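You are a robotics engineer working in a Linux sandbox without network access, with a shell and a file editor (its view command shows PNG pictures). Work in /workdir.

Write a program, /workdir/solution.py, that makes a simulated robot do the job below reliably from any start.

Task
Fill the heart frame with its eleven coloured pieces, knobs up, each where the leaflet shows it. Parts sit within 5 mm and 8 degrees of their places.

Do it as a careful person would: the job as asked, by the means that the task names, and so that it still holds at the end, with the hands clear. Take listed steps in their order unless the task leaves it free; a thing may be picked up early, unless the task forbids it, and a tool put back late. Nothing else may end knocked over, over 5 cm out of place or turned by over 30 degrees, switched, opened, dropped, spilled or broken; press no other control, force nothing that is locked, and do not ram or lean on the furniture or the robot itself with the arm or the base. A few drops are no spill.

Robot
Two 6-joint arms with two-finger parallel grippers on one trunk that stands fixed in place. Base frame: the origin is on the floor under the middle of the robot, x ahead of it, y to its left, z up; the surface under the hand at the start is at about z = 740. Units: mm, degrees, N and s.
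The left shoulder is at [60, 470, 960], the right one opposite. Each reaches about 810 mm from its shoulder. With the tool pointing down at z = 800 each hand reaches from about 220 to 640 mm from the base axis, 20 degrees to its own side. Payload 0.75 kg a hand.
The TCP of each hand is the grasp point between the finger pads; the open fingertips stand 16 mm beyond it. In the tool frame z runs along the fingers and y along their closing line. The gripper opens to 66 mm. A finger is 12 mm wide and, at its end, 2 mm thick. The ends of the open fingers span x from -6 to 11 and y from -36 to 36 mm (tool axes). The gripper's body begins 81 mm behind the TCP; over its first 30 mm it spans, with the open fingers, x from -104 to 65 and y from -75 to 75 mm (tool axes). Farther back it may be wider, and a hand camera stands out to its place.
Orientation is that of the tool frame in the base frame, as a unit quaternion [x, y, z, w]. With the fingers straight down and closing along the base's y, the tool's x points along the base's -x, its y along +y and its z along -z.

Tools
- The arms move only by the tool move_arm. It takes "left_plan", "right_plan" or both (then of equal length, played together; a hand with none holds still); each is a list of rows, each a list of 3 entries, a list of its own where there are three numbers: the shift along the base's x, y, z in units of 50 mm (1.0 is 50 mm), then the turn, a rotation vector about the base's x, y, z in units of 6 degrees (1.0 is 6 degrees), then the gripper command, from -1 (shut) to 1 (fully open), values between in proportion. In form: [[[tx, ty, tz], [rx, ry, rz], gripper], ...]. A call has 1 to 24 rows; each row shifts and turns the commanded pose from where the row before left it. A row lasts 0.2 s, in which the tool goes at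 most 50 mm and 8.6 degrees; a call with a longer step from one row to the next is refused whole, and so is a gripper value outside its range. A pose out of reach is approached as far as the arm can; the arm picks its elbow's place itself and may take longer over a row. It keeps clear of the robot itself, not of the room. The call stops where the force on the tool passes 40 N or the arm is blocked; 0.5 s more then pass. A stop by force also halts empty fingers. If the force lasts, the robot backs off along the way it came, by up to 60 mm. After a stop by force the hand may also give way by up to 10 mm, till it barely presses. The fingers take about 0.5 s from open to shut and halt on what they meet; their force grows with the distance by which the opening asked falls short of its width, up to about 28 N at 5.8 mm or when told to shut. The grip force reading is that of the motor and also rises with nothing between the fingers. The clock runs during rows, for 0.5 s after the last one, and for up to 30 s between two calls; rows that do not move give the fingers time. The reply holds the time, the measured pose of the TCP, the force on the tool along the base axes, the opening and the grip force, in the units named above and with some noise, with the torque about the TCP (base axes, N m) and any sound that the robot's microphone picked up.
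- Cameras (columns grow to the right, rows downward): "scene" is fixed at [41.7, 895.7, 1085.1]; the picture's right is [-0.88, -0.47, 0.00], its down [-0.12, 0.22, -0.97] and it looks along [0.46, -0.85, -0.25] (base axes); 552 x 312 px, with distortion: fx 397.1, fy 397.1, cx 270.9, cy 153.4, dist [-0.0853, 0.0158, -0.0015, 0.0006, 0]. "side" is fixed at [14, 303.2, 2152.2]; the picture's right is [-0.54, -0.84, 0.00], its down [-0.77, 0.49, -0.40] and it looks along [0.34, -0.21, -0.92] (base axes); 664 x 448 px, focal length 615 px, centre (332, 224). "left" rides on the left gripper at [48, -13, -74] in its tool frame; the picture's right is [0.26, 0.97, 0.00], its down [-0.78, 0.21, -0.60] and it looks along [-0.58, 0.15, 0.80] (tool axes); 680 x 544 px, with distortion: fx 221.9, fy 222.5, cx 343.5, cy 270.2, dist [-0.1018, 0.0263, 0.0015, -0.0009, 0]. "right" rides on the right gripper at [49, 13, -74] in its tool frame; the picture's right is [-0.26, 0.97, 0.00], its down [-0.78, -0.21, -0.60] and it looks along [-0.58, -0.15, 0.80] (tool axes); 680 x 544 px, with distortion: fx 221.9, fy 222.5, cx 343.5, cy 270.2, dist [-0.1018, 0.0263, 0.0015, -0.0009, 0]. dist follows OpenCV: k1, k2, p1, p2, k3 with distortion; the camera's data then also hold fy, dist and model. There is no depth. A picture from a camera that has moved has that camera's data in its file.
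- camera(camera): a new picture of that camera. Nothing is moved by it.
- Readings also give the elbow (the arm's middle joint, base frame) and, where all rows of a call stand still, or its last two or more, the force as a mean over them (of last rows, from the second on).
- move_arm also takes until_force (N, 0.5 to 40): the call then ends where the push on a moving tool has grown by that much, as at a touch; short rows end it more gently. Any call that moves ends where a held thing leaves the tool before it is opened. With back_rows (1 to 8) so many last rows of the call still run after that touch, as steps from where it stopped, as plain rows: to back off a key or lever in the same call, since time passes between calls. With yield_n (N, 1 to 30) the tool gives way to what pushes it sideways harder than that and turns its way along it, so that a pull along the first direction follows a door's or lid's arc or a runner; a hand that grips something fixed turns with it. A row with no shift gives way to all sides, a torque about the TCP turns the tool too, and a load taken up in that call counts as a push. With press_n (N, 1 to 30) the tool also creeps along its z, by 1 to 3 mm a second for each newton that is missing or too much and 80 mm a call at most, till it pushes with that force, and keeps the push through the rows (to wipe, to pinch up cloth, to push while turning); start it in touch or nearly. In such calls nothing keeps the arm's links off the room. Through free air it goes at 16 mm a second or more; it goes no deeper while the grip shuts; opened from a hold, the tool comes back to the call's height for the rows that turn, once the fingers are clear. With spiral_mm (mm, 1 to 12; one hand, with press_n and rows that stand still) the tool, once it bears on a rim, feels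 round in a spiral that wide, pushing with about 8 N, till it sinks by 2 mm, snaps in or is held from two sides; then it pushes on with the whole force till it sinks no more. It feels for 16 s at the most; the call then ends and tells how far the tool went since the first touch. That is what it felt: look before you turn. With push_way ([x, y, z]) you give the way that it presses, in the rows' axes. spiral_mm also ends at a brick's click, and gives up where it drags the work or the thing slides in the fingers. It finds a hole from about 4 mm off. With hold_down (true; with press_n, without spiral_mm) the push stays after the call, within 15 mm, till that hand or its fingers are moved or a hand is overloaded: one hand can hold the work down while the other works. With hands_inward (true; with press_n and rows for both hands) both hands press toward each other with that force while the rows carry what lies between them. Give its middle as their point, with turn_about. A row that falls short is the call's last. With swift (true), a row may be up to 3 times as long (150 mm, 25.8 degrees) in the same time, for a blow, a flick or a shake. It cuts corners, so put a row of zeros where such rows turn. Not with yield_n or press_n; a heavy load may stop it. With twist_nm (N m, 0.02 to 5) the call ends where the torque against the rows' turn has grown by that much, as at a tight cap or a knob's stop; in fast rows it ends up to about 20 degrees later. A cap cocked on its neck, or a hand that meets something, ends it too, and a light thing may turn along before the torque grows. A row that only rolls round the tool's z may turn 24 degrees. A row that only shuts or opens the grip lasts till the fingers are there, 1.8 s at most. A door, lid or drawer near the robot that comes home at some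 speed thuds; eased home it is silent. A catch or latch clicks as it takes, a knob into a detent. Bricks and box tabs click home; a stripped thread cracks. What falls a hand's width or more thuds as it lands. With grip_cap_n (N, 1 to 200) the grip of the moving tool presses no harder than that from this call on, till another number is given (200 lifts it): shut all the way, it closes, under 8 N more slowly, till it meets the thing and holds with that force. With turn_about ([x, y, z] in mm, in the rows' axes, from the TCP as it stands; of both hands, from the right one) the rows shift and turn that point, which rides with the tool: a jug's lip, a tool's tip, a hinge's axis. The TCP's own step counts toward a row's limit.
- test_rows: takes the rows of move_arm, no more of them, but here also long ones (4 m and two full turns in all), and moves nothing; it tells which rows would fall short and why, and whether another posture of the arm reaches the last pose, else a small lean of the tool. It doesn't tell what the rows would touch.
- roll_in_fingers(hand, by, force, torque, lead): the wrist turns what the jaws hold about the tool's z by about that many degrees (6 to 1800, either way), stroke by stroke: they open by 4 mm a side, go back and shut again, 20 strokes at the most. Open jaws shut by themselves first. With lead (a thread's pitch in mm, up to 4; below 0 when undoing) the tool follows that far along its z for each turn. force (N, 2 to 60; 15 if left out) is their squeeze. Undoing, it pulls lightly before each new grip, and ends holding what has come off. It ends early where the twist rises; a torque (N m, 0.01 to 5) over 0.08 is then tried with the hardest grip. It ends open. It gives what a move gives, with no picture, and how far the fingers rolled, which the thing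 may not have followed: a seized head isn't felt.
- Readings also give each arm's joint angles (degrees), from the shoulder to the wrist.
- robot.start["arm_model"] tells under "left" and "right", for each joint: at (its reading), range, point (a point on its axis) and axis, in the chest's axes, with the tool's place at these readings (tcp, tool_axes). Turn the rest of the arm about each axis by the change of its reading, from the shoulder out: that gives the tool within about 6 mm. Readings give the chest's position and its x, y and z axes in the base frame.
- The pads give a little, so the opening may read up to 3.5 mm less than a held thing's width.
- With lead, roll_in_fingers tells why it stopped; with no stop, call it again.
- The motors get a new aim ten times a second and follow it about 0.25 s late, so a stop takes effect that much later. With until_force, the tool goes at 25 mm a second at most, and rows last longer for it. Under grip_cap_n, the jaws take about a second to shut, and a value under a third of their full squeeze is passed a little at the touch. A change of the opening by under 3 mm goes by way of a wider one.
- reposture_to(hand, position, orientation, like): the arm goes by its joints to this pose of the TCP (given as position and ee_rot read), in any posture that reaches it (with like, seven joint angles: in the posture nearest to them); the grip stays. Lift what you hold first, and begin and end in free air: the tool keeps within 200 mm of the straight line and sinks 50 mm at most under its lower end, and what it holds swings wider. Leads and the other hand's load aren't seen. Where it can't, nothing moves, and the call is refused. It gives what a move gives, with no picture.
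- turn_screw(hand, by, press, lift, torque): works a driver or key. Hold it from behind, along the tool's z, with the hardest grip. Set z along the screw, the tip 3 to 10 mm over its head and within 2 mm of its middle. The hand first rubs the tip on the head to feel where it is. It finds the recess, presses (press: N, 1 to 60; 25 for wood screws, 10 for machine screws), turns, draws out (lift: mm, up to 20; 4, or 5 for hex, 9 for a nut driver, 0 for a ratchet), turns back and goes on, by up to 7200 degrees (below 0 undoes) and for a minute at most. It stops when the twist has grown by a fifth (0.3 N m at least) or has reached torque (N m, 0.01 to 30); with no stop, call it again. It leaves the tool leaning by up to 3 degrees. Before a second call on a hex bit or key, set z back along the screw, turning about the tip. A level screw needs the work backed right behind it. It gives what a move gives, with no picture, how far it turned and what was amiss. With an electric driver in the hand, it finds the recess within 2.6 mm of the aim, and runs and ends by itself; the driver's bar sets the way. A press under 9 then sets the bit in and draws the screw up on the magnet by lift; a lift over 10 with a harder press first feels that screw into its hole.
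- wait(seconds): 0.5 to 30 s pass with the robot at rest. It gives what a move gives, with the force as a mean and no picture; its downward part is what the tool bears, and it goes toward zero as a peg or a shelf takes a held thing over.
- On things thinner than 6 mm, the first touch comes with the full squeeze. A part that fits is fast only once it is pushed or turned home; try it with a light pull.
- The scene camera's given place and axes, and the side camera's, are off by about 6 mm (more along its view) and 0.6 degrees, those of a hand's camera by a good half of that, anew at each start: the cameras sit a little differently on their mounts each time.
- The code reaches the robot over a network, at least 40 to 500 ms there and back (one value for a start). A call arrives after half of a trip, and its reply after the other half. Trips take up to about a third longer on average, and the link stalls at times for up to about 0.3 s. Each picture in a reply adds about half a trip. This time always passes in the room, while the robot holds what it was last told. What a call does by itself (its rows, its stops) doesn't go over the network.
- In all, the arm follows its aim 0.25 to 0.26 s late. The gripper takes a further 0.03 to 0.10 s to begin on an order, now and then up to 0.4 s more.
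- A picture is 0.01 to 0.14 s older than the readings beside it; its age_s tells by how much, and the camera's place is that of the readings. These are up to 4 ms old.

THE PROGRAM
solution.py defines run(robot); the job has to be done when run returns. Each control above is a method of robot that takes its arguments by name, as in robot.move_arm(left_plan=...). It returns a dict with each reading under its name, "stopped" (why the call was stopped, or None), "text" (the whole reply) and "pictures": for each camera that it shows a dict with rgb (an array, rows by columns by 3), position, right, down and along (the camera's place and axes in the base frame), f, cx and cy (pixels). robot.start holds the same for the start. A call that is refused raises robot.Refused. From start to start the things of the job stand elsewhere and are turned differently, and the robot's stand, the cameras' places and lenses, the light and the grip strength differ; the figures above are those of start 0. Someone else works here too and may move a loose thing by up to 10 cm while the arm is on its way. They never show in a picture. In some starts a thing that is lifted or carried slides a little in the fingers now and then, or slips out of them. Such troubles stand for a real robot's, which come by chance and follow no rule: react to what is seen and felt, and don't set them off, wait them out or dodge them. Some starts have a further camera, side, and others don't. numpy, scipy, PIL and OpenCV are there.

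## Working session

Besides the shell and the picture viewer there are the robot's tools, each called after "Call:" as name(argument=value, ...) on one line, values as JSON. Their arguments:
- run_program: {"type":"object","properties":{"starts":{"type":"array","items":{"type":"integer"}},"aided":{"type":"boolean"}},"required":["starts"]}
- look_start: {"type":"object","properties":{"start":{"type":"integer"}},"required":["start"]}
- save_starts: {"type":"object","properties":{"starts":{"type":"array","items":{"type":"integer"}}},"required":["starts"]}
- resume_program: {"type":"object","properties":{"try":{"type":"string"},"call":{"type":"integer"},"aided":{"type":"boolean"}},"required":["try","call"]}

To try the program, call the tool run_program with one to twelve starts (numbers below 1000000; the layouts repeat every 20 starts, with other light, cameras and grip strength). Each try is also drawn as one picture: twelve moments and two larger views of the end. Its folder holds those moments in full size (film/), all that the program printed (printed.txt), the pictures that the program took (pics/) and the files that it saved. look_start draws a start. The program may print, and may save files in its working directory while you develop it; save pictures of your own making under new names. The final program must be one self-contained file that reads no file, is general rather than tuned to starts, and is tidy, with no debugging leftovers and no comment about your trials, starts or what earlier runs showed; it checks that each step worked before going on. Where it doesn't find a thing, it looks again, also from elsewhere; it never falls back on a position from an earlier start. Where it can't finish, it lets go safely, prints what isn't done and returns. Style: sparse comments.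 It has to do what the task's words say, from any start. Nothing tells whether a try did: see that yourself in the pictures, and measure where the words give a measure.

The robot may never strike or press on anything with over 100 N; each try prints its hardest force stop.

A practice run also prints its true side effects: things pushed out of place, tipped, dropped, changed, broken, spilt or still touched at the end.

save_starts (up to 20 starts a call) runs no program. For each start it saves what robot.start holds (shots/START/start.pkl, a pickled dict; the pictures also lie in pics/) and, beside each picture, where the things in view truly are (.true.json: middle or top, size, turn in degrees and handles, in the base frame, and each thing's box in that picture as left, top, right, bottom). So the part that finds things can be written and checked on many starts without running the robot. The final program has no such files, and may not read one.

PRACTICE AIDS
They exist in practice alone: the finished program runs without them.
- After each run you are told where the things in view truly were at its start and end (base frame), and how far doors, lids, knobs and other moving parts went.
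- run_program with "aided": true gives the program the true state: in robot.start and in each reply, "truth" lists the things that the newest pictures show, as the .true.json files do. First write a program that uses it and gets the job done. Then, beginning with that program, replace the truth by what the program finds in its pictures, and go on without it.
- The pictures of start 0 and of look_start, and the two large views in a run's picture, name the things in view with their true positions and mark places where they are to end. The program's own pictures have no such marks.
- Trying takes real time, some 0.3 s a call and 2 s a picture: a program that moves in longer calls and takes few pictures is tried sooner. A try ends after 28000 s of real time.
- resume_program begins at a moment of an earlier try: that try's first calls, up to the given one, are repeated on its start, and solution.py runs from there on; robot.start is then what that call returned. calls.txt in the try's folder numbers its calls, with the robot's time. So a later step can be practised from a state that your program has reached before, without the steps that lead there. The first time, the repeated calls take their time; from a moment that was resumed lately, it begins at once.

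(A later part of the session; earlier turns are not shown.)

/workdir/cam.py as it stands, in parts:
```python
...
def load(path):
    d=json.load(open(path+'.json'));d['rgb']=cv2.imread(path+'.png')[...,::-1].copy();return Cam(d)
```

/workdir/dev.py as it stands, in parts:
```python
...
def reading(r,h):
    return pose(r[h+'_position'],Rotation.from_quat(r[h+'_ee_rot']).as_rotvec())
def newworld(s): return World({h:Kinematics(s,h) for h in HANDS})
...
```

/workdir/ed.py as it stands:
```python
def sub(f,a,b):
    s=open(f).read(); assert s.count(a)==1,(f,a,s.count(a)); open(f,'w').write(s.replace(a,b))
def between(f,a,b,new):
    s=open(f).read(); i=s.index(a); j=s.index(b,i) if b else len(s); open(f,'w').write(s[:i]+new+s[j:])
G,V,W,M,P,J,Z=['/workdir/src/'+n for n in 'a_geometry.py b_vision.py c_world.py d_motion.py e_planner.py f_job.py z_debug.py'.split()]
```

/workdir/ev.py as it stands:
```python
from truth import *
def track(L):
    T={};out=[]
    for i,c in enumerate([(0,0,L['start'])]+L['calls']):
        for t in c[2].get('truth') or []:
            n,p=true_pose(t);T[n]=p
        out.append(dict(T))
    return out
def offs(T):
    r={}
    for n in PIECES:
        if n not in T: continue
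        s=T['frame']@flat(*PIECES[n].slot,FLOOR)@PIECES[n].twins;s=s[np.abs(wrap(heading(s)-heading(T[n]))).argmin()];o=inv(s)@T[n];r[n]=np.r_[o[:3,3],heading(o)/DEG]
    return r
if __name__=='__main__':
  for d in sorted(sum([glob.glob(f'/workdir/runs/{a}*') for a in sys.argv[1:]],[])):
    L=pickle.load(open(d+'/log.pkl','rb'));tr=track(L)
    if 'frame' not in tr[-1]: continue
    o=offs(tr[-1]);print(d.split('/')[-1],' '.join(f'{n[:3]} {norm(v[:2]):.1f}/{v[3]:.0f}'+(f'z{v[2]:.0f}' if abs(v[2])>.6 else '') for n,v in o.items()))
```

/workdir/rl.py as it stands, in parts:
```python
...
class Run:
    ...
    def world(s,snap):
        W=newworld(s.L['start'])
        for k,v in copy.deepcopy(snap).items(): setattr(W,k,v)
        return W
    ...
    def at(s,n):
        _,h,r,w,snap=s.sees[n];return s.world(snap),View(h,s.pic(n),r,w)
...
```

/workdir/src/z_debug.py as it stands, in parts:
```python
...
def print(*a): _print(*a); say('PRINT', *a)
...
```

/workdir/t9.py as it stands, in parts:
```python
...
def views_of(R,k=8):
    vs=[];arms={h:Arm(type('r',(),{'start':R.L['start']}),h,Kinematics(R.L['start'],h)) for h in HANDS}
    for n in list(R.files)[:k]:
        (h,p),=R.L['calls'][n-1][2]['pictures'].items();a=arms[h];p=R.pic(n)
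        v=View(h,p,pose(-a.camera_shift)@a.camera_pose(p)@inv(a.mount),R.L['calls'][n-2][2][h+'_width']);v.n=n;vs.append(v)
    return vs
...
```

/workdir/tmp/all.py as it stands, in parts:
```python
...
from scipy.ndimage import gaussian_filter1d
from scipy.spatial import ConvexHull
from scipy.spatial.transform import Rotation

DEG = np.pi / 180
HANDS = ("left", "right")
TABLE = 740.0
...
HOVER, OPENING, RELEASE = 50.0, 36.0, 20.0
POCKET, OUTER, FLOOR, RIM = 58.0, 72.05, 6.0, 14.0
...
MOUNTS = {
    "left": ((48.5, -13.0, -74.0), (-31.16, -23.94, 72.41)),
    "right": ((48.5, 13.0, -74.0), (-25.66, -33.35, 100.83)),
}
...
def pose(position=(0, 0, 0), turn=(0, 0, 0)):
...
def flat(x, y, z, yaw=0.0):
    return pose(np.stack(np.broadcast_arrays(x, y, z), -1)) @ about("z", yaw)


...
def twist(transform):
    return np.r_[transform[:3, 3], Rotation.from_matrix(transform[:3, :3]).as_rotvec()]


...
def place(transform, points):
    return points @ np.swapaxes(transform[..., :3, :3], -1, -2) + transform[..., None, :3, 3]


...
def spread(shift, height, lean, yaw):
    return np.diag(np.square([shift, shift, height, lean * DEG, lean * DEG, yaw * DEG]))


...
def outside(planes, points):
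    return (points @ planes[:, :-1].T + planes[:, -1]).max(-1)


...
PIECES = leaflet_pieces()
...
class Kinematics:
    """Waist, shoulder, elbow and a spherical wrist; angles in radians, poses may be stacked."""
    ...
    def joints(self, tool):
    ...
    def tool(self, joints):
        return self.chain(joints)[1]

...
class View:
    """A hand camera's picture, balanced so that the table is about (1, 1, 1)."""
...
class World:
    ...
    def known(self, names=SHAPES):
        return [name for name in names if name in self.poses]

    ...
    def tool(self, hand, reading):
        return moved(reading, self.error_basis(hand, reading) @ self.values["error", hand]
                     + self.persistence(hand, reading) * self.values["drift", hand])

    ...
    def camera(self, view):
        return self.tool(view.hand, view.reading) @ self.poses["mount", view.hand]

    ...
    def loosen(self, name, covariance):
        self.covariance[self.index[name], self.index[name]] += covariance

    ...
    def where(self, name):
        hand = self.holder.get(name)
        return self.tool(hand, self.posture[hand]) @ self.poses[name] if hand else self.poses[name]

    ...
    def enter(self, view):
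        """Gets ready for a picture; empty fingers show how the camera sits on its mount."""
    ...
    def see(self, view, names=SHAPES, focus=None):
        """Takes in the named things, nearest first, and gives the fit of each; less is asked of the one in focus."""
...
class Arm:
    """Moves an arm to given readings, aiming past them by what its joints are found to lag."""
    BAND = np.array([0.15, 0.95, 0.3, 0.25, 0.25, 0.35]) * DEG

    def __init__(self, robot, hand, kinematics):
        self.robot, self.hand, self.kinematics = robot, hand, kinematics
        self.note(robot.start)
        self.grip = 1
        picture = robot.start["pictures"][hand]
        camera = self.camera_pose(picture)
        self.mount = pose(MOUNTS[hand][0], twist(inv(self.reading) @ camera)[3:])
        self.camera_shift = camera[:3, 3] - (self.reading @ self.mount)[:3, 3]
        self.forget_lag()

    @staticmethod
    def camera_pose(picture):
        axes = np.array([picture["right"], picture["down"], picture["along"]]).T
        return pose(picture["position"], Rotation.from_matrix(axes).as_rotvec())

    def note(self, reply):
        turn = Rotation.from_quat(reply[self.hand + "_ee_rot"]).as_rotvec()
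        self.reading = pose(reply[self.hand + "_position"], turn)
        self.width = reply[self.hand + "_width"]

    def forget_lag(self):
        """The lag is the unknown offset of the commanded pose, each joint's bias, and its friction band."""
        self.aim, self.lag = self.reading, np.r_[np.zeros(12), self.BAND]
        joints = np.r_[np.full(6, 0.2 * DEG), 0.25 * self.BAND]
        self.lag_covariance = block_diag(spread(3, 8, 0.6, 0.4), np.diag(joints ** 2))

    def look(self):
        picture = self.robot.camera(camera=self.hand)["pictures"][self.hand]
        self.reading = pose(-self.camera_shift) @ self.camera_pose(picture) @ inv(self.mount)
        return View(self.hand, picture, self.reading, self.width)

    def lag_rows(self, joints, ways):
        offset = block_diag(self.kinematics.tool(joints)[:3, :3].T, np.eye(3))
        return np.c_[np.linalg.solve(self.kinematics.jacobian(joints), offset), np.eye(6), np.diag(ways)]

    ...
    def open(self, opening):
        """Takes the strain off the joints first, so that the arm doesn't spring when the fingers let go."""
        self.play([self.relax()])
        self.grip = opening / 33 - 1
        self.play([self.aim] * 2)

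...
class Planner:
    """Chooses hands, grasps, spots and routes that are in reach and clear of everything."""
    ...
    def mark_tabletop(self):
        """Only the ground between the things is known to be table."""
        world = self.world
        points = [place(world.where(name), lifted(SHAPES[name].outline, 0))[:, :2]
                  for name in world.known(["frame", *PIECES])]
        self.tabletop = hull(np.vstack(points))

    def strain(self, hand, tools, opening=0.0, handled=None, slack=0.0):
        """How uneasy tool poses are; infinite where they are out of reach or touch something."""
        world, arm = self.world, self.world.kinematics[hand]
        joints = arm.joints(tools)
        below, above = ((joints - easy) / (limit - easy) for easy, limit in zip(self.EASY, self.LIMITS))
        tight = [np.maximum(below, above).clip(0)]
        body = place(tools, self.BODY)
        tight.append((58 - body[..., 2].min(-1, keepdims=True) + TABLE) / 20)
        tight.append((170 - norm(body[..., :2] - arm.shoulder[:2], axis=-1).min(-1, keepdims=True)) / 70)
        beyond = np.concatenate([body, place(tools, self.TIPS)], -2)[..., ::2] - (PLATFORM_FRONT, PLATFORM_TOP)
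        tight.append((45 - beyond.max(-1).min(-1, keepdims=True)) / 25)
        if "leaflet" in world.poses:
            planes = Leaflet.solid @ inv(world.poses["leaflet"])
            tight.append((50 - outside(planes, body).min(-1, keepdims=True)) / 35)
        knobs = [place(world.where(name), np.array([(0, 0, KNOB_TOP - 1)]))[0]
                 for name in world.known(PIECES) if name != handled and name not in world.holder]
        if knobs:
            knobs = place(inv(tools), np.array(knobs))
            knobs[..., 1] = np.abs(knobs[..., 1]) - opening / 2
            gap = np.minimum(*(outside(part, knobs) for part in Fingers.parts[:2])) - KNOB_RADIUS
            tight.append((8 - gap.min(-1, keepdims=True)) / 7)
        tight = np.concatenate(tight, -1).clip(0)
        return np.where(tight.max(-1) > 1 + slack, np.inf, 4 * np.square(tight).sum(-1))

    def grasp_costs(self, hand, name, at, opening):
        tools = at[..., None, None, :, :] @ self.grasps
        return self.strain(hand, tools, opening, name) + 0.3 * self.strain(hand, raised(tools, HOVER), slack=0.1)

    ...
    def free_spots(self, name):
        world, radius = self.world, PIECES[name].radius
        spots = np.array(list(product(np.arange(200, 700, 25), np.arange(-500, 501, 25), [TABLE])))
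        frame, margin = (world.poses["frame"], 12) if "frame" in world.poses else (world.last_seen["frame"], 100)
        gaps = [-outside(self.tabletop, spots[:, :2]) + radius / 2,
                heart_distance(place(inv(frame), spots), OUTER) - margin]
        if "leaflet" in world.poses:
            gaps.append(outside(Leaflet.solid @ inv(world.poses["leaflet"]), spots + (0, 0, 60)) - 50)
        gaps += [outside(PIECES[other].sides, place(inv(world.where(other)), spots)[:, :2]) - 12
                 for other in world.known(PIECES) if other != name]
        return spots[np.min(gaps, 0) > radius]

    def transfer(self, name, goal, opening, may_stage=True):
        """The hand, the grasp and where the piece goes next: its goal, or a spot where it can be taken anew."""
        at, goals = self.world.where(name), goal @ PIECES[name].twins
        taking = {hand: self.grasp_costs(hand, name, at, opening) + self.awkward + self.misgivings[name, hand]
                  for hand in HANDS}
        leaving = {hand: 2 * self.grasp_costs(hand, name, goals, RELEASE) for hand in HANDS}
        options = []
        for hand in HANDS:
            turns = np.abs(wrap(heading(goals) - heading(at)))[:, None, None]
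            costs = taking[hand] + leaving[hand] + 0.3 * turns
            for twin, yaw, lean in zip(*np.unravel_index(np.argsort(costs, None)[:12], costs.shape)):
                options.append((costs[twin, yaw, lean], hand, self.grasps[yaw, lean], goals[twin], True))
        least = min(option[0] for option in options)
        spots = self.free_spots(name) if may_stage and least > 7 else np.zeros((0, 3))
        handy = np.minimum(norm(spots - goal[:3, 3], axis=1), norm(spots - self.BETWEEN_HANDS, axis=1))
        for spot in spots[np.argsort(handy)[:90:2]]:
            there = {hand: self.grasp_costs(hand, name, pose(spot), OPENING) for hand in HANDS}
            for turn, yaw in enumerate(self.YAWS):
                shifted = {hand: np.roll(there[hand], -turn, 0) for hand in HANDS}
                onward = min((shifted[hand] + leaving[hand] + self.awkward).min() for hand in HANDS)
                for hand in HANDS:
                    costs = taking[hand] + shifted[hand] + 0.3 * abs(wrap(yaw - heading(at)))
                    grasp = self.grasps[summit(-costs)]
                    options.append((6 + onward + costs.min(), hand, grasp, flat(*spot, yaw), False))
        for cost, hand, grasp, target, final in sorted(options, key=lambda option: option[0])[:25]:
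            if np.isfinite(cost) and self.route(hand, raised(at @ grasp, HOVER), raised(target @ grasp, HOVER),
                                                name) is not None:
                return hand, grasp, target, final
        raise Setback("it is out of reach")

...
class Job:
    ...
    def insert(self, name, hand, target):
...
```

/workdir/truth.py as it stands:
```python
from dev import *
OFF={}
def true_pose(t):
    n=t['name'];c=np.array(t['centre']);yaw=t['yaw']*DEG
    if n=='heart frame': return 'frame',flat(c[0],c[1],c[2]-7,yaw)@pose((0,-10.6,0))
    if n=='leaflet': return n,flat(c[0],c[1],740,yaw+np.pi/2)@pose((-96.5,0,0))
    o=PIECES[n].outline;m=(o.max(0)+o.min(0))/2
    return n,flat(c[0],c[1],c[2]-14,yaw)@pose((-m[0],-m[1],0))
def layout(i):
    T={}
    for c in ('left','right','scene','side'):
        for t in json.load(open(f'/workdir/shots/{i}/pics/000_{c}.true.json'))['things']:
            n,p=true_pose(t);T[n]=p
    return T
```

```bash
cd /workdir && cat > tmp/disc2.py <<'E'
import sys;sys.path.insert(0,'/workdir')
from rl import *
from scipy.optimize import least_squares
for d in sorted(glob.glob('runs/014_*'))[4:10]:
    L=pickle.load(open(d+'/log.pkl','rb'));st=L['start']
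    for h in HANDS:
        R=[];C=[]
        for i,c in enumerate(L['calls']):
            if c[0]=='camera' and h in c[2]['pictures'] and L['calls'][i-1][0]=='move_arm':
                R.append(reading(L['calls'][i-1][2],h));C.append(Arm.camera_pose(c[2]['pictures'][h]))
        R=np.array(R);C=np.array(C);M=pose(MOUNTS[h][0],np.array(MOUNTS[h][1])*DEG);o=pose((450,0,800))
        def res(x):
            P=o@pose(x[:3],x[3:6]*DEG)@inv(o)@R@pose(x[6:9])@M@pose(turn=x[9:]*DEG)
            return np.array([np.r_[(c-p)[:3,3],twist(c@inv(p))[3:]/DEG*3] for p,c in zip(P,C)])
        x=least_squares(lambda x:res(x).ravel(),np.zeros(12),loss='soft_l1',f_scale=.3).x;r=res(x)
        print(d[9:],h[0],'E',x[:6],'mount',x[6:],'rms',r.std(0),'max',np.abs(r[:,:3]).max().round(1),'| est mount',(L['end']['poses']['mount',h]-M)[:3,3].round(1))
# given mounts at the start of every saved start
import collections
rows=[]
for f in glob.glob('shots/*/start.pkl')+glob.glob('runs/*/log.pkl'):
    s=pickle.load(open(f,'rb'));s=s.get('start',s) if 'log' in f else s
    for h in HANDS:
        if 'pictures' in s and h in s['pictures']:
            rows.append((f,h,(inv(reading(s,h))@Arm.camera_pose(s['pictures'][h]))[:3,3]-MOUNTS[h][0]))
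print(len(rows),[(f,h,o.round(1)) for f,h,o in rows if norm(o)>2.3])
E
python3 tmp/disc2.py | cut -c1-600
```

```text
start104 l E [-1.41  0.81  0.28 -0.02  0.04 -0.  ] mount [ 0.04  0.14  0.19 -0.01 -0.01 -0.02] rms [0.2  0.17 0.31 0.16 0.17 0.15] max 1.5 | est mount [-1.6  1.  -3.8]
start104 r E [-0.2   1.16 -0.17  0.01  0.04 -0.  ] mount [ 0.07 -0.09  0.2  -0.02  0.04 -0.06] rms [0.22 0.23 0.23 0.13 0.2  0.2 ] max 0.7 | est mount [-1.4  4.3 -1.2]
start105 l E [-1.    0.48  0.32  0.02  0.01  0.01] mount [-0.    0.13  0.37 -0.01 -0.02  0.  ] rms [0.23 0.19 0.28 0.18 0.15 0.15] max 0.8 | est mount [-2.6  1.1  5.8]
start105 r E [-0.21  0.82 -0.29  0.03  0.   -0.02] mount [ 0.05 -0.14 -0.01 -0.02  0.04 -0.05] rms [0.23 0.19 0.24 0.18 0.18 0.15] max 0.8 | est mount [-1.3  0.   1.1]
start106 l E [ 1.49 -0.21  0.39 -0.03 -0.02 -0.01] mount [ 0.04  0.14  0.22 -0.03  0.01 -0.01] rms [0.17 0.21 0.21 0.16 0.12 0.14] max 0.6 | est mount [1.5 2.3 1.3]
start106 r E [ 0.69 -0.89 -0.53 -0.02 -0.03 -0.  ] mount [ 0.09 -0.15 -0.07 -0.03  0.03 -0.07] rms [0.18 0.19 0.27 0.19 0.16 0.14] max 0.9 | est mount [ 0.5 -0.3  0.4]
start107 l E [ 1.38 -0.94  0.22  0.01 -0.01  0.01] mount [-2.83  0.92  4.17 -0.02 -0.03  0.01] rms [0.26 0.25 0.46 0.25 0.23 0.18] max 3.7 | est mount [ 6.6 -2.7 -4.3]
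start107 r E [ 0.22 -1.14 -0.37  0.03 -0.02  0.01] mount [ 0.01 -0.03 -0.01 -0.02  0.03 -0.05] rms [0.27 0.26 0.3  0.21 0.18 0.36] max 0.8 | est mount [ 4.9 -1.9 -5.7]
start108 l E [ 0.13  1.47  0.49 -0.01 -0.03 -0.02] mount [ 0.11  0.13  0.33 -0.02 -0.02 -0.01] rms [0.35 0.26 0.6  0.22 0.27 0.26] max 1.7 | est mount [ 4.  -3.3 -2.2]
start108 r E [ 1.04  0.74 -0.23 -0.01 -0.03  0.  ] mount [ 0.09 -0.15  0.21 -0.04  0.02 -0.04] rms [0.21 0.23 0.35 0.17 0.18 0.31] max 0.8 | est mount [ 0.8 -3.9 -0. ]
start109 l E [-0.75 -1.15  0.3  -0.03  0.   -0.  ] mount [ 0.05  0.12  0.2  -0.02 -0.03  0.01] rms [0.21 0.21 0.22 0.21 0.19 0.19] max 0.6 | est mount [ 0.3 -2.6  1.5]
start109 r E [-0.95 -0.21 -0.46 -0.04  0.02  0.  ] mount [ 0.03 -0.1   0.07 -0.02  0.   -0.  ] rms [0.2  0.21 0.3  0.15 0.14 0.15] max 0.8 | est mount [-2.  -3.2 -1.1]Traceback (most recent call last):
  File "/workdir/tmp/disc2.py", line 21, in <module>
    s=pickle.load(open(f,'rb'));s=s.get('start',s) if 'log' in f else s
                                  ^^^^^
AttributeError: 'list' object has no attribute 'get'
```

```bash
cd /workdir && cat > tmp/disc3.py <<'E'
import sys;sys.path.insert(0,'/workdir')
from rl import *
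rows=[]
for f in glob.glob('shots/*/start.pkl')+glob.glob('runs/*/log.pkl'):
    s=pickle.load(open(f,'rb'))
    if not isinstance(s,dict): continue
    s=s.get('start',s) if 'log' in f else s
    for h in HANDS:
        if 'pictures' in s and h in s['pictures']:
            rows.append((f,h,(inv(reading(s,h))@Arm.camera_pose(s['pictures'][h]))[:3,3]-MOUNTS[h][0],s))
print(len(rows),[(f,h,o.round(1)) for f,h,o,s in rows if norm(o)>2.3])
out=[]
for f,h,o,s in rows:
    W=newworld(s);W.loosen(('mount',h),spread(3,4,0,0));M=W.poses['mount',h].copy();v=View(h,s['pictures'][h],reading(s,h),66.);W.enter(v);out.append((twist(inv(M)@W.poses['mount',h])[:3],f,h))
out.sort(key=lambda r:r[0][2])
print('camera-axes offsets by fingers: std',np.std([o[0] for o in out],0))
for o in out[:8]+out[-3:]+[o for o in out if '107' in o[1]]: print(o)
L=pickle.load(open('runs/014_start107/log.pkl','rb'));st=L['start'];h='left';M=pose(MOUNTS[h][0],np.array(MOUNTS[h][1])*DEG)
print([(i+1,twist(inv(pose((1.38,-.94,.22))@reading(L['calls'][i-1][2],h)@M)@Arm.camera_pose(c[2]['pictures'][h]))[:3].round(1)) for i,c in enumerate(L['calls']) if c[0]=='camera' and h in c[2]['pictures'] and abs(twist(inv(pose((1.38,-.94,.22))@reading(L['calls'][i-1][2],h)@M)@Arm.camera_pose(c[2]['pictures'][h]))[2]-5.1)>1])
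E
python3 tmp/disc3.py | cut -c1-900
```

```text
114 [('runs/014_start107/log.pkl', 'left', array([-4.4, -0.2,  3.8]))]
camera-axes offsets by fingers: std [2.19 1.76 4.07]
(array([ 0.18,  1.44, -7.79]), 'shots/16/start.pkl', 'right')
(array([-0.61, -3.02, -7.73]), 'runs/014_start107/log.pkl', 'left')
(array([-0.58,  3.2 , -7.57]), 'shots/4/start.pkl', 'right')
(array([ 0.62,  3.11, -7.47]), 'runs/009_start31/log.pkl', 'left')
(array([-3.05, -0.09, -7.03]), 'runs/014_start107/log.pkl', 'right')
(array([-2.1 ,  1.6 , -5.95]), 'runs/008_start22/log.pkl', 'right')
(array([ 2.99,  0.94, -5.69]), 'shots/7/start.pkl', 'right')
(array([ 0.5 ,  1.41, -5.61]), 'runs/014_start103/log.pkl', 'right')
(array([1.12, 1.85, 9.16]), 'runs/008_start24/log.pkl', 'right')
(array([ 0.97, -0.09,  9.96]), 'runs/010_start37/log.pkl', 'right')
(array([ 0.97, -0.09,  9.96]), 'runs/013_start37/log.pkl', 'right')
(array([-0.61, -3.02, -7.73]), 'runs/014_start107/log.pkl', 'left')
(array([-3.05, -0.09, -7.03]), 'runs/014_start107/log.pkl', 'right')
[(386, array([-0.8, -0.1,  6.6])), (457, array([0.6, 0.2, 6.6])), (556, array([ 1.4, -1.4,  7.2])), (877, array([0.3, 3.5, 3.9])), (1121, array([0.6, 0.7, 4.1])), (1272, array([-0. ,  0.8,  4. ]))]
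```

View /workdir/runs/014_start107/pics/000_left.png

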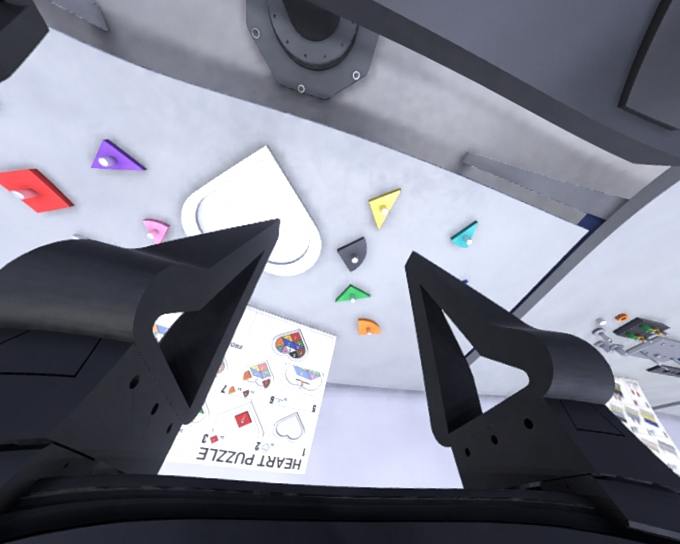

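```bash
cd /workdir && grep -n -E "PLAN|PRINT|DONE|STAGED|find|INSPECT" runs/014_start107/debug.txt | sed -n '14,200p' | cut -c1-170 | uniq -f3
```

```text
14:[18 33s] PLAN red square right lean 15 final from [ 497.8 -301.3  740.2   72.     0. ]
32:[59 119s] DONE red square [ 2.6 -1.6  0.1  0.3  0. ]
33:[59 119s] PLAN green triangle left lean 0 final from [573.1 260.8 740.2 -63.6   0.1]
94:[201 309s] PRINT green triangle: it doesn't go in
97:[213 328s] PLAN red square left lean 0 final from [393.8  47.9 746.   88.8   0. ]
115:[251 379s] DONE red square [-2.7 -1.3  0.2 -0.   0.2]
116:[251 379s] PLAN green triangle left lean 5 final from [574.  194.3 740.  -88.8   0. ]
128:[280 420s] DONE green triangle [ 3.   1.2  0.2 -0.1  0.2]
129:[280 420s] PLAN yellow triangle left lean -10 final from [370.8 248.3 740.1  -5.7   0. ]
191:[424 608s] PRINT yellow triangle: it doesn't go in
194:[436 627s] PLAN yellow triangle left lean -10 final from [376.2 172.6 740.  -92.2   0. ]
212:[476 686s] DONE yellow triangle [ 0.7 -0.9  0.2 -0.   0.2]
213:[476 686s] PLAN purple triangle right lean 0 stage [ 375. -100.  740.  -10.    0.] from [ 408.7 -172.8  740.   102.8    0. ]
221:[495 724s] STAGED purple triangle [187.6 -65.4  -5.6  81.5   0.2]
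222:[495 724s] PLAN purple triangle left lean 25 final from [376.3 -99.6 740.  -10.1   0. ]
237:[533 782s] PRINT    !! 533 stopped in row 1 (left hand): the held thing left the tool; the commanded pose is now the measured one
238:[533 782s] PRINT purple triangle: the left arm was stopped (stopped in row 1 (left hand): the held thing left the tool; the commanded pose is now the measured one)
240:[539 793s] find purple triangle 539 [ 453.4   96.7  749.5 -111.3   12.1]
241:[539 793s] PLAN purple triangle left lean 0 final from [ 453.4   96.7  749.5 -111.3   12.1]
255:[570 838s] DONE purple triangle [-0.7 -0.4  0.1  0.2  0.2]
256:[570 838s] PLAN blue rhomboid left lean 10 final from [525.3 472.6 740.  -10.3   0. ]
274:[610 895s] DONE blue rhomboid [ 0.7 -0.6  0.3  0.6  0.2]
275:[610 895s] PLAN white triangle right lean 30 final from [ 589.9 -247.3  740.2 -106.3    0.1]
291:[641 945s] DONE white triangle [-2.  -1.4  0.2  0.3  0.2]
292:[641 945s] PRINT brown quadrant: it is out of reach
300:[641 945s] PLAN orange quadrant left lean -20 stage [ 500.  325.  740. -160.    0.] from [668.5 337.6 740.  157.1   0.1]
308:[665 1001s] STAGED orange quadrant [-357.9   18.1   -6.3  -68.3    0.2]
309:[665 1001s] PLAN orange quadrant left lean 25 final from [ 498.4  326.5  740.  -160.     0. ]
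335:[731 1091s] DONE orange quadrant [0.6 0.  0.4 0.6 0.2]
336:[731 1091s] PLAN black quadrant left lean 10 final from [473.4 232.2 740.1   0.6   0. ]
356:[778 1162s] DONE black quadrant [ 1.3  0.4  0.3 -2.5  0.2]
357:[778 1162s] PLAN teal wedge left lean 30 final from [375.3 426.3 740.1 -75.1   0. ]
398:[886 1308s] PRINT teal wedge: the left arm was stopped (out of reach)
401:[896 1324s] PLAN teal wedge right lean 25 final from [377.  -75.5 740.  -90.7   0. ]
415:[926 1372s] DONE teal wedge [ 0.9 -1.2  0.4 -0.3  0.2]
416:[926 1372s] PLAN pink wedge right lean -5 stage [350. -50. 740. -50.   0.] from [ 519.5 -128.   739.9   64.3    0.2]
426:[944 1408s] STAGED pink wedge [  71.7 -153.6   -5.8   41.5    0.2]
427:[944 1408s] PLAN pink wedge left lean 20 final from [351.  -49.5 740.  -50.    0. ]
453:[1011 1505s] PRINT pink wedge: the left arm was stopped (out of reach)
456:[1022 1522s] PLAN pink wedge left lean 25 final from [351.1 -54.2 740.  -92.2   0. ]
470:[1053 1564s] DONE pink wedge [ 2.3  0.3  0.4 -1.1  0.2]
473:[1057 1573s] INSPECT red 1.4 gre 1.5 yel 1.5 pur 1.3 blu 1.5 whi 2.7 bro! 446.5 ora 1.4 bla 1.5 tea 2.1 pin 2.2
474:[1057 1573s] PLAN brown quadrant right lean 0 stage [ 375. -100.  740.  -20.    0.] from [ 369.4 -312.9  739.9   62.4    0.2]
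482:[1078 1611s] STAGED brown quadrant [222.6 -92.4  -5.7  71.4   0.2]
483:[1078 1611s] PLAN brown quadrant left lean 25 final from [376.2 -99.1 740.  -20.1   0. ]
540:[1213 1799s] STAGED brown quadrant [ 3.6 -1.8  0.1 -0.8  0.2]
541:[1213 1799s] PLAN brown quadrant left lean 0 final from [472.  117.9 746.  -92.4   0. ]
559:[1254 1852s] DONE brown quadrant [ 1.3 -1.1  0.1  1.2  0.2]
562:[1258 1863s] INSPECT red 1.2 gre 1.7 yel 1.0 pur! 4.0 blu 2.2 whi 3.0 bro 2.1 ora 1.0 bla 2.1 tea 2.1 pin 2.1
563:[1258 1863s] PLAN purple triangle left lean 0 final from [443.   84.3 745.9 -91.5   0. ]
575:[1284 1900s] DONE purple triangle [ 1.9 -0.6  0.1  0.1  0.2]
578:[1288 1909s] INSPECT red 1.8 gre 1.5 yel 1.3 pur 2.2 blu 1.7 whi 2.9 bro 1.7 ora 1.1 bla 2.4 tea 2.1 pin 2.5
579:[1289 1914s] PRINT All eleven pieces are in place.
```

```bash
cd /workdir && cat > tmp/oor.py <<'E'
import sys;sys.path.insert(0,'/workdir')
from rl import *
R=Run('014.107');L=R.L
for n in (878,880,882,883,884,885,1007,1008,1009,1010):
    c=L['calls'][n-1]
    if c[0]=='move_arm': print(n,c[2]['left_joint angles'],c[2]['left_position'],len(c[1]['left_plan']))
W,v=R.at(641);W.see(v);P=Planner(W)
W0,_=R.at(20);P0=Planner(W0);P0.mark_tabletop();P.tabletop=P0.tabletop
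name='brown quadrant';goal=W.poses['frame']@flat(*PIECES[name].slot,FLOOR);at=W.where(name)
print({n:W.where(n)[:2,3].round() for n in W.known()})
for h in HANDS:
    t=P.grasp_costs(h,name,at,OPENING)+P.awkward;l=2*P.grasp_costs(h,name,goal,RELEASE)
    print(h,'take',t.min(),np.isfinite(t).sum(),'leave',l.min(),np.isfinite(l).sum(),'both',(t+l).min())
print(len(P.free_spots(name)))
try: print(P.transfer(name,goal,OPENING)[::3])
except Setback as e: print(e)
E
python3 tmp/oor.py; sed -n '393,399p;448,454p' runs/014_start107/debug.txt | cut -c1-200; grep -n -i "reach" runs/014_start107/calls.txt | cut -c1-400 | head
```

```text
878 [44.3, 68.6, 0.0, 23.0, 12.7, 67.1, -38.8] [513.9, -30.1, 824.8] 2
880 [44.3, 69.0, 0.0, 26.4, 12.7, 65.6, -39.1] [508.6, -23.6, 800.0] 2
883 [44.4, 68.9, 0.0, 26.1, 12.1, 66.5, -38.5] [507.2, -22.2, 800.8] 4
884 [44.5, 69.2, 0.0, 27.3, 12.1, 65.2, -38.4] [506.1, -22.0, 791.5] 2
885 [44.4, 69.2, 0.0, 27.4, 12.2, 64.8, -38.4] [506.9, -22.3, 791.0] 2
1008 [45.3, 68.7, 0.0, 24.6, 2.1, 74.0, -12.9] [508.3, 6.2, 802.1] 2
1009 [45.3, 68.4, 0.0, 23.2, 2.1, 74.8, -12.6] [510.3, 4.2, 812.4] 3
1010 [45.3, 68.7, 0.0, 24.0, 2.0, 74.0, -12.8] [509.7, 5.2, 804.8] 4
{'frame': array([431.,  46.]), 'leaflet': array([674.,  68.]), 'red square': array([389.,  47.]), 'green triangle': array([418.,  87.]), 'yellow triangle': array([415.,   6.]), 'purple triangle': array([445.,  88.]), 'blue rhomboid': array([450.,  24.]), 'white triangle': array([485.,  46.]), 'brown quadrant': array([ 369., -313.]), 'orange quadrant': array([668., 338.]), 'black quadrant': array([473., 232.]), 'teal wedge': array([375., 427.]), 'pink wedge': array([ 519., -128.])}
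left take inf 0 leave 0.0 391 both inf
right take 0.0 416 leave inf 0 both inf
107
it is out of reach
[873 1290s]   see l fra78 whi88 blu88 bla77 tea83 yel90 ora82 lea95 bro88 | tea off [ 4.7 -0.8 16.8  0.7  0.6] held [15.3 -0.1 30.5]
[876 1296s]   align 3 [ 1.8  4.8 -2.8  0.6  0.  -0.2] -> [ 0.6 -0.5  2.1  0.1  0.1  0.3]
[877 1296s]   see l fra78 whi88 blu89 bla78 tea84 yel90 ora85 lea95 bro88 | tea off [ 5.   0.3 17.1  0.2  0.6] held [15.3 -0.1 30.4]
[881 1302s]   align 4 [ 0.7  5.1 -3.1  0.4  0.5  0.3] -> [ -4.3   3.7 -14.2   1.1   1.4   0.2]
[882 1302s]   see l fra87 whi88 tea79 blu88 bla78 yel90 ora86 lea95 bro88 | tea off [ 7.8  4.  29.7  0.1  2.5] held [15.  -0.  30.4]
[886 1308s] PRINT teal wedge: the left arm was stopped (out of reach)
[890 1314s]   see l fra85 tea74 yel92 blu92 ora88 pin86 lea93 | tea off [  68.3 -130.8   30.9    0.2    0.3] held [14.7 -0.  30.3]
[996 1484s]   align 4 [-1.2  4.3 -4.   0.3  0.4  0.1] -> [ 0.1 -0.1  3.6 -0.2  0.  -0.2]
[997 1484s]   see l fra84 pur88 blu89 whi90 pin82 bla86 yel89 tea70 ora87 lea80 bro90 | pin off [ 3.7 -0.  11.3 -0.1  0.4] held [ 9.6 -0.1 30.1]
[1001 1490s]   align 4 [ 0.1  3.3  2.7  0.4  0.1 -0.4] -> [ 1.3  0.3  3.5 -0.  -0.2  0.1]
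[1004 1495s]   lower 3 BLOCKED [4.1 3.8 5.3 0.1 0.9] [1.1, -0.5, 11.2]
[1007 1498s]   see l fra84 blu88 whi90 pin83 bla87 yel90 ora88 lea81 bro90 | pin off [ 4.2 -1.7 10.6  1.   2.2] held [ 8.7 -0.1 30.2]
[1011 1505s] PRINT pink wedge: the left arm was stopped (out of reach)
[1014 1509s]   see l fra89 pin78 red89 yel93 gre69 blu78 pur88 ora93 whi88 tea80 bla86 lea96 | pin off [  66.7 -157.6   27.2   -1.4    0.7] held [ 8.5 -0.1 30.1]
```

```bash
cd /workdir && cat >> tmp/oor.py <<'E'
free={tuple(s[:2]) for s in P.free_spots(name)}
tk={h:P.grasp_costs(h,name,at,OPENING)+P.awkward for h in HANDS};lv={h:2*P.grasp_costs(h,name,goal,RELEASE) for h in HANDS}
print('     '+''.join(f'{y:6d}' for y in range(150,-226,-25)))
for x in range(225,526,25):
    row=''
    for y in range(150,-226,-25):
        there={h:P.grasp_costs(h,name,pose((x,y,TABLE)),OPENING) for h in HANDS};b=np.inf
        for turn in range(36):
            sh={h:np.roll(there[h],-turn,0) for h in HANDS}
            b=min(b,min((sh[h]+lv[h]+P.awkward).min() for h in HANDS)+min((tk[h]+sh[h]).min() for h in HANDS))
        row+=f'{b:5.0f}'+('*' if (x,y) in free else 'h' if -outside(P.tabletop,np.array([[x,y]]))[0]<PIECES[name].radius/2 else ' ')
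    print(x,row)
print(PIECES[name].radius)
E
python3 tmp/oor.py | tail -15; cat > tmp/elb.py <<'E'
import sys;sys.path.insert(0,'/workdir')
from rl import *
o=[]
for d in sorted(glob.glob('runs/009_*')+glob.glob('runs/01[04]_*')):
    L=pickle.load(open(d+'/log.pkl','rb'))
    e=[c[2][h+'_joint angles'][3] for c in L['calls'] if c[0]=='move_arm' for h in HANDS if h+'_plan' in c[1]]
    o.append(f"{d.split('start')[1]}:{min(e):.0f}")
print(*o)
E
python3 tmp/elb.py
```

```text
        150   125   100    75    50    25     0   -25   -50   -75  -100  -125  -150  -175  -200  -225
225   infh  infh  infh   10h    8h    7h    7h    7h    8h   10h  infh  infh  infh  infh  infh  infh
250   infh   12h    6h    3h    1h    1h    1h    1h    1h    3h    6h   11h  infh  infh  infh  infh
275     8h    5h    2h    2h    1h    1h    1h    1h    1h    2h    2h    5h    8h   16h  infh  infh
300     7h    2h    1h    1h    0h    0h    0h    0h    0h    1h    1h    2h    6h   14h  infh  infh
325     7h    3h    2h    1h    0h    0h    0h    0h    0h    1h    2h    3h    7h   15h  infh  infh
350     9h    4h    2h    1h    0h    0h    0h    0h    0h    1h    2h    4h    9h  infh  infh  infh
375    14     6     3     2     1     0     0     0     1     2     3     6    13   inf*  inf*  inf*
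400   inf    13    15     3     2     1     0     1     1     2     5     9   inf*  inf*  inf*  inf*
425   inf    18    19     8     4     5     1     1     2     3     6    14   inf*  inf*  inf*  inf*
450   inf   inf    15    10     7     2     7     2     3     5    12   inf   inf   inf*  inf*  inf*
475   inf   inf   inf   inf     7     9     3     3     5     9   inf   inf   inf   inf   inf   inf*
500   inf   inf   inf    16    10     9     5     6     8    15   inf   inf   inf   inf   inf   inf*
525   inf   inf   inf   inf    20    10     8     9    15   inf   inf   inf   inf   inf   inf*  inf*
40.75458730449564
25:43 26:48 27:46 28:38 29:44 30:42 31:27 44:40 32:40 33:49 34:49 35:46 36:40 37:45 38:47 39:40 100:43 101:44 102:45 103:38 104:40 105:44 106:49 107:22 108:38 109:44 110:43 111:43
```

```bash
cd /workdir && cat > tmp/elb2.py <<'E'
import sys;sys.path.insert(0,'/workdir')
from rl import *
for d in ('014.107','009.31','014.103','014.108'):
    R=Run(d);o=[]
    for n,(_,h,r,w,s) in R.sees.items():
        W=R.world(s);k=W.kinematics[h];o.append((k.joints(r)[2]/DEG,k.joints(W.tool(h,r))[2]/DEG,R.L['calls'][n-2][2].get(h+'_joint angles',[0]*7)[3],n,h,twist(inv(r)@W.tool(h,r))/np.repeat([1,DEG],3)))
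    o.sort(key=lambda x:x[0])
    for x in o[:3]: print(d,'elbow reading %.1f belief %.1f reported %.1f'%x[:3],*x[3:])
E
python3 tmp/elb2.py; cat t2.py
```

```text
014.107 elbow reading 8.7 belief 14.0 reported 24.6 882 left [10.93 -0.75  0.1   0.68  1.67 -2.77]
014.107 elbow reading 11.7 belief 16.0 reported 27.2 877 left [10.88 -0.79 -0.02  0.76  1.65 -2.77]
014.107 elbow reading 14.2 belief 17.3 reported 29.4 873 left [10.43 -0.45  0.16  0.7   1.65 -2.74]
009.31 elbow reading 12.4 belief 13.4 reported 27.3 102 left [13.61  7.01  1.32 -0.14  3.3   1.08]
009.31 elbow reading 16.7 belief 18.0 reported 30.7 98 left [13.85  5.98  1.4  -0.16  3.18  0.97]
009.31 elbow reading 22.3 belief 25.6 reported 35.5 252 left [15.27  6.93  0.78 -0.36  3.06  1.26]
014.103 elbow reading 27.0 belief 31.5 reported 38.0 342 left [-0.74 -3.67 -2.   -0.9  -1.39 -0.83]
014.103 elbow reading 28.0 belief 32.6 reported 39.3 324 left [-0.41 -3.14 -2.22 -0.72 -1.51 -0.91]
014.103 elbow reading 28.3 belief 32.6 reported 39.5 326 left [-0.71 -3.48 -1.77 -0.72 -1.52 -0.85]
014.108 elbow reading 26.9 belief 33.5 reported 38.1 54 right [-2.39  7.81 -5.54 -2.36 -2.99 -1.45]
014.108 elbow reading 31.1 belief 37.3 reported 42.8 34 right [-2.45  6.84 -5.59 -2.27 -3.11 -1.27]
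014.108 elbow reading 31.5 belief 37.2 reported 42.9 44 right [-2.57  7.56 -5.53 -2.27 -3.   -1.28]
from truth import *
for i in range(20):
    s=pickle.load(open(f'shots/{i}/start.pkl','rb'));W=newworld(s);T=layout(i);P=Planner(W)
    for n,p in T.items(): W.put(n,p,np.eye(6))
    P.mark_tabletop();out=[];t0=time.time()
    for n in PIECES:
        if n not in T: out.append('?');continue
        o=''
        for k in range(3):
            try: h,g,t,f=P.transfer(n,W.poses['frame']@flat(*PIECES[n].slot,FLOOR),OPENING)
            except Setback: o+='X';break
            o+=h[0]+str(round(np.arcsin(-g[2,0])/DEG))+('' if f else '>');W.poses[n]=t
            if f:break
        out.append(o)
    print(i,'L' if 'leaflet' in T else ' ',' '.join(out),round(time.time()-t0))
```

```bash
cd /workdir && export OMP_NUM_THREADS=1 && python3 t2.py > tmp/t2_before.txt & cd /workdir && sleep 3 && python3 - <<'E'
from ed import *
between(M,'        picture = robot.start["pictures"][hand]\n','        self.forget_lag()\n\n    @staticmethod','''        camera = self.camera_pose(robot.start["pictures"][hand])
        self.mount = pose(MOUNTS[hand][0], twist(inv(self.reading) @ camera)[3:])
        self.offset_weights, self.offset_sums = np.diag((0.4 / self.OFFSET) ** 2), np.zeros(4)
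        self.reading_at(camera)
''')
sub(M,"    BAND = np.array([0.15, 0.95, 0.3, 0.25, 0.25, 0.35]) * DEG\n","    BAND = np.array([0.15, 0.95, 0.3, 0.25, 0.25, 0.35]) * DEG\n    OFFSET = np.array([1.5, 1.5, 0.4, 3])\n")
between(M,'    def look(self):','    def lag_rows','''    def reading_at(self, camera):
        """The tool's reading by the camera's given place, whose offset in base axes and along its view is learnt."""
        rows = np.c_[np.eye(3), camera[:3, 2]]
        self.offset_weights += rows.T @ rows
        self.offset_sums += rows.T @ (camera - self.reading @ self.mount)[:3, 3]
        return pose(-rows @ np.linalg.solve(self.offset_weights, self.offset_sums)) @ camera @ inv(self.mount)

    def look(self):
        picture = self.robot.camera(camera=self.hand)["pictures"][self.hand]
        self.reading = self.reading_at(self.camera_pose(picture))
        return View(self.hand, picture, self.reading, self.width)

''')
sub(P,'''        gaps += [outside(PIECES[other].sides, place(inv(world.where(other)), spots)[:, :2]) - 12
                 for other in world.known(PIECES) if other != name]
''','''        gaps += [cdist(spots, place(world.where(other), PIECES[other].marks[:, :3])).min(1) - 14
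                 for other in world.known(PIECES) if other != name]
''')
sub(G,"from scipy.spatial import ConvexHull\n","from scipy.spatial import ConvexHull\nfrom scipy.spatial.distance import cdist\n")
sub(P,"spots[np.argsort(handy)[:90:2]]","spots[np.argsort(handy)[:80]]")
sub(P,"np.inf, 4 * np.square(tight).sum(-1))","np.inf, (4 * tight ** 2 + 4 * tight ** 4).sum(-1))")
E
sed -i 's/pose(-a.camera_shift)@a.camera_pose(p)@inv(a.mount)/(a.note(R.L["calls"][n-2][2]),a.reading_at(a.camera_pose(p)))[1]/' t9.py
cat > tmp/disc.py <<'E'
import sys;sys.path.insert(0,'/workdir')
from rl import *
for d in sorted(glob.glob('runs/014_*')):
    L=pickle.load(open(d+'/log.pkl','rb'));st=L['start'];out=[]
    for h in HANDS:
        a=Arm(type('r',(),{'start':st}),h,Kinematics(st,h));D=[]
        for i,c in enumerate(L['calls']):
            if c[0]=='camera' and h in c[2]['pictures'] and L['calls'][i-1][0]=='move_arm':
                a.note(L['calls'][i-1][2]);D.append((a.reading_at(a.camera_pose(c[2]['pictures'][h]))-a.reading)[:3,3])
        D=norm(np.array(D),axis=1);out.append(f"{h[0]} med {np.median(D):.2f} max {D.max():.1f} first {D[:10].max():.1f} {np.linalg.solve(a.offset_weights,a.offset_sums).round(1)}")
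    print(d[5:],*out)
E
python3 tmp/disc.py; python3 t2.py > tmp/t2_after.txt; wait; diff tmp/t2_before.txt tmp/t2_after.txt | grep '^[<>]' | sort -k2,2n -s; python3 tmp/oor.py | grep -A1 -E "^[0-9]+$"
```

```text
014_start100 l med 0.33 max 1.1 first 0.7 [-0.2  1.1 -0.   0. ] r med 0.27 max 1.0 first 0.3 [ 0.5  0.7 -0.4 -0. ]
014_start101 l med 0.41 max 1.2 first 0.7 [ 1.   0.6 -0.1 -0.1] r med 0.36 max 1.6 first 0.6 [ 0.8 -0.3 -0.3 -0. ]
014_start102 l med 0.28 max 1.2 first 0.6 [ 1.4  1.2  0.1 -0. ] r med 0.31 max 0.7 first 0.5 [ 1.3 -0.2 -0.4  0. ]
014_start103 l med 0.41 max 1.2 first 0.6 [ 0.8 -0.9 -0.1 -0.1] r med 0.54 max 1.5 first 0.9 [-0.2 -0.8 -0.3  0.1]
014_start104 l med 0.35 max 1.5 first 0.6 [-1.3  0.9  0.1  0. ] r med 0.34 max 1.0 first 1.0 [-0.1  1.1 -0.3  0. ]
014_start105 l med 0.32 max 1.1 first 0.5 [-1.   0.4  0.1  0.1] r med 0.29 max 1.2 first 0.4 [-0.3  0.7 -0.3  0. ]
014_start106 l med 0.30 max 0.8 first 0.6 [ 1.5 -0.1  0.1  0. ] r med 0.28 max 1.0 first 0.5 [ 0.6 -0.9 -0.5 -0. ]
014_start107 l med 0.37 max 4.1 first 0.7 [ 1.4 -1.   0.1  5. ] r med 0.37 max 1.5 first 0.7 [ 0.2 -1.2 -0.4  0. ]
014_start108 l med 0.50 max 2.1 first 0.7 [ 0.1  1.5  0.1 -0.1] r med 0.37 max 1.0 first 0.8 [ 1.   0.7 -0.4 -0. ]
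014_start109 l med 0.37 max 0.8 first 0.6 [-0.7 -1.1  0.1  0.1] r med 0.27 max 1.0 first 0.5 [-0.9 -0.2 -0.4  0. ]
014_start110 l med 0.46 max 0.7 first 0.7 [ 0.   1.5 -0.  -0.1] r med 0.29 max 1.2 first 0.6 [ 0.8  0.7 -0.4  0. ]
014_start111 l med 0.37 max 1.0 first 1.0 [ 1.2 -0.1  0.  -0. ] r med 0.31 max 1.4 first 1.4 [ 0.6 -0.6 -0.3  0. ]
< 0   r20 l5 l10 r25 l10 r20 r30>l0 l25 l10 l0>l30 r15 2
> 0   r20 l5 l10 r25 l10 r20 r25>l0 l25 l10 l0>r25 r15 4
< 1 L r25 l0 l-5 r-25 l-5 r10 r-30 l-25>l0 l20 l-10 r0 2
> 1 L r25 l0 l-5 r0>r25 l-5 r10 r30 l-25>l0 l20 l-10 r0 4
< 2   r0 l10 l30 r20 l0>r15 r-20 r0>l-20 l0>r0 l30 l0>r-15 r15 3
> 2   r0 l10 l30 r20 l0>r15 r-20 r0>l-20 l0>r0 l30 l0>r-15 r15 6
< 3   r-5 l15 l0>r5 r20 l0>r20 r-25 r30 l30>r-5 l35 l0>r-15 r-20 4
> 3   r-5 l15 l0>r5 r20 l0>r20 r-25 r-5>l20 l30>r0 l0>r30 l0>r-15 r-20 9
< 4   r15 l20 l10 r30>l0 l-15 r30 r0>l15 l15>r-15 l10 l-30 r25 4
> 4   r15 l20 l10 r30>l0 l-15 r30 r0>l15 l15>r-15 l10 l-30 r25 8
< 5 L r0 l0 l-15 r-25 l-15 r-20 r30 l30 l10 l-15>r-15 r15 1
> 5 L r0 l0 l-15 r0>l-10 l-15 r-20 r30 l30 l10 l0>r-15 r15 4
< 6 L r0 l0 r25 r-5 l15 r0 r-20 l-15>r-15 l10 l-15>r-20 r0 2
> 6 L r0 l0 r25 r-5 l15 r0 r-20 l-15>r-20 l10 l0>r-20 r0 5
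< 7   r15 l0 l10 r0>l25 l10 r30 r0>l20 l20>r-15 l10 l30 r-5>l25 3
> 7   r15 l0 l10 r0>l25 l10 r30 r0>l20 l20>r-15 l10 l30 r-5>l25 9
< 9 L r5 l-15 l-5>r0 r20 l30 r-20 r30 l-25>r0 l30 l0>r-10 r-15 4
> 9 L r5 l-15 l0>r-10 r20 l30 r-20 r30 l-25>r0 l30 l0>r-10 r-15 8
< 10   r10 l25>r-15 r30 r-25 l-5>r5 r15 r30 l15>r-5 l0>r30 l0>r10 r15 4
> 10   r10 l30>r-15 r30 r-25 l0>r-10 r15 r30 l15>r0 l0>r30 l0>r10 r15 7
< 11 L r0 l-5>l35 l0>r-10 r0 l0>r25 r-5 r0 l-25>r20 l15 l30 r15 4
> 11 L r0 l-5>r25 l0>r-10 r0 l0>r30 r-5 r0 l-25>r20 l15 l30 r15 9
< 12 L r0 l20 r25 r-10 l0>l35 r0 r-10 l0>r0 l0>r5 l0>r0 r0 6
> 12 L r0 l20 r25 r-10 l0>l35 r0 r-10 l0>r0 l0>r5 l0>r0 r0 9
< 13 L r15 l20 r30 r-5 l0>r0 r5 r15 l0>r0 l30 l-5>r-5 r-10 3
> 13 L r-15 l20 l0>r0 r-5 l0>r0 r5 r15 l0>r0 l30 l-5>r-5 r-10 6
< 14 L r5 l10 l5>r-25 r0 l-25 r-25 r-15 l15>r20 l15 l-5>r-15 r0 4
> 14 L r5 l10 l-15>r-20 r0 l-25 r-25 r-20 l-20>r-20 l0>l15 l-5>r-15 r0 8
< 15   r-5 l-25>r25 l-20 r0 l25 r-5 r0 l-25 l-20>r25 r20 r-5 2
> 15   r-5 l-25>r25 l-20 r0 l25 r-5 r0 l-25 l-10>r30 r20 r-5 3
< 16 L r0 l-20 r25 r-10 l0>r-10 r-10 r20 l30>r0 l30 l0>r-5 r-15 5
> 16 L r0 l-20 r25 r-10 l0>r-10 r-10 r20 l30>r0 l30 l0>r-5 r-15 8
< 17 L r0 l0 l10 r20 l15 r-20 r30 l30 l10 l-5>l30 r-15 3
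> 17 L r0 l0 l10 r20 l15 r-20 r30 l30 l10 l-5>r25 r-15 7
< 18 L r0 l15 l0>l30 r0 l30 r-5 r-10 l25>r30 r-20 r30 r20 4
> 18 L r0 l15 l0>l30 r0 l30 r-5 r-10 l25>r35 r-20 r30 r20 8
< 19 L r-5 l-20 l0>r0 r-25 l30 r-25 r0>l15 l0>r-5 l30 l-5>r15 r20 5
> 19 L r-5 l-20 l0>r0 r0>l-25 l30 r-25 r0>l15 l0>r-5 l30 l-5>r15 r20 11
117
('right', False)
```

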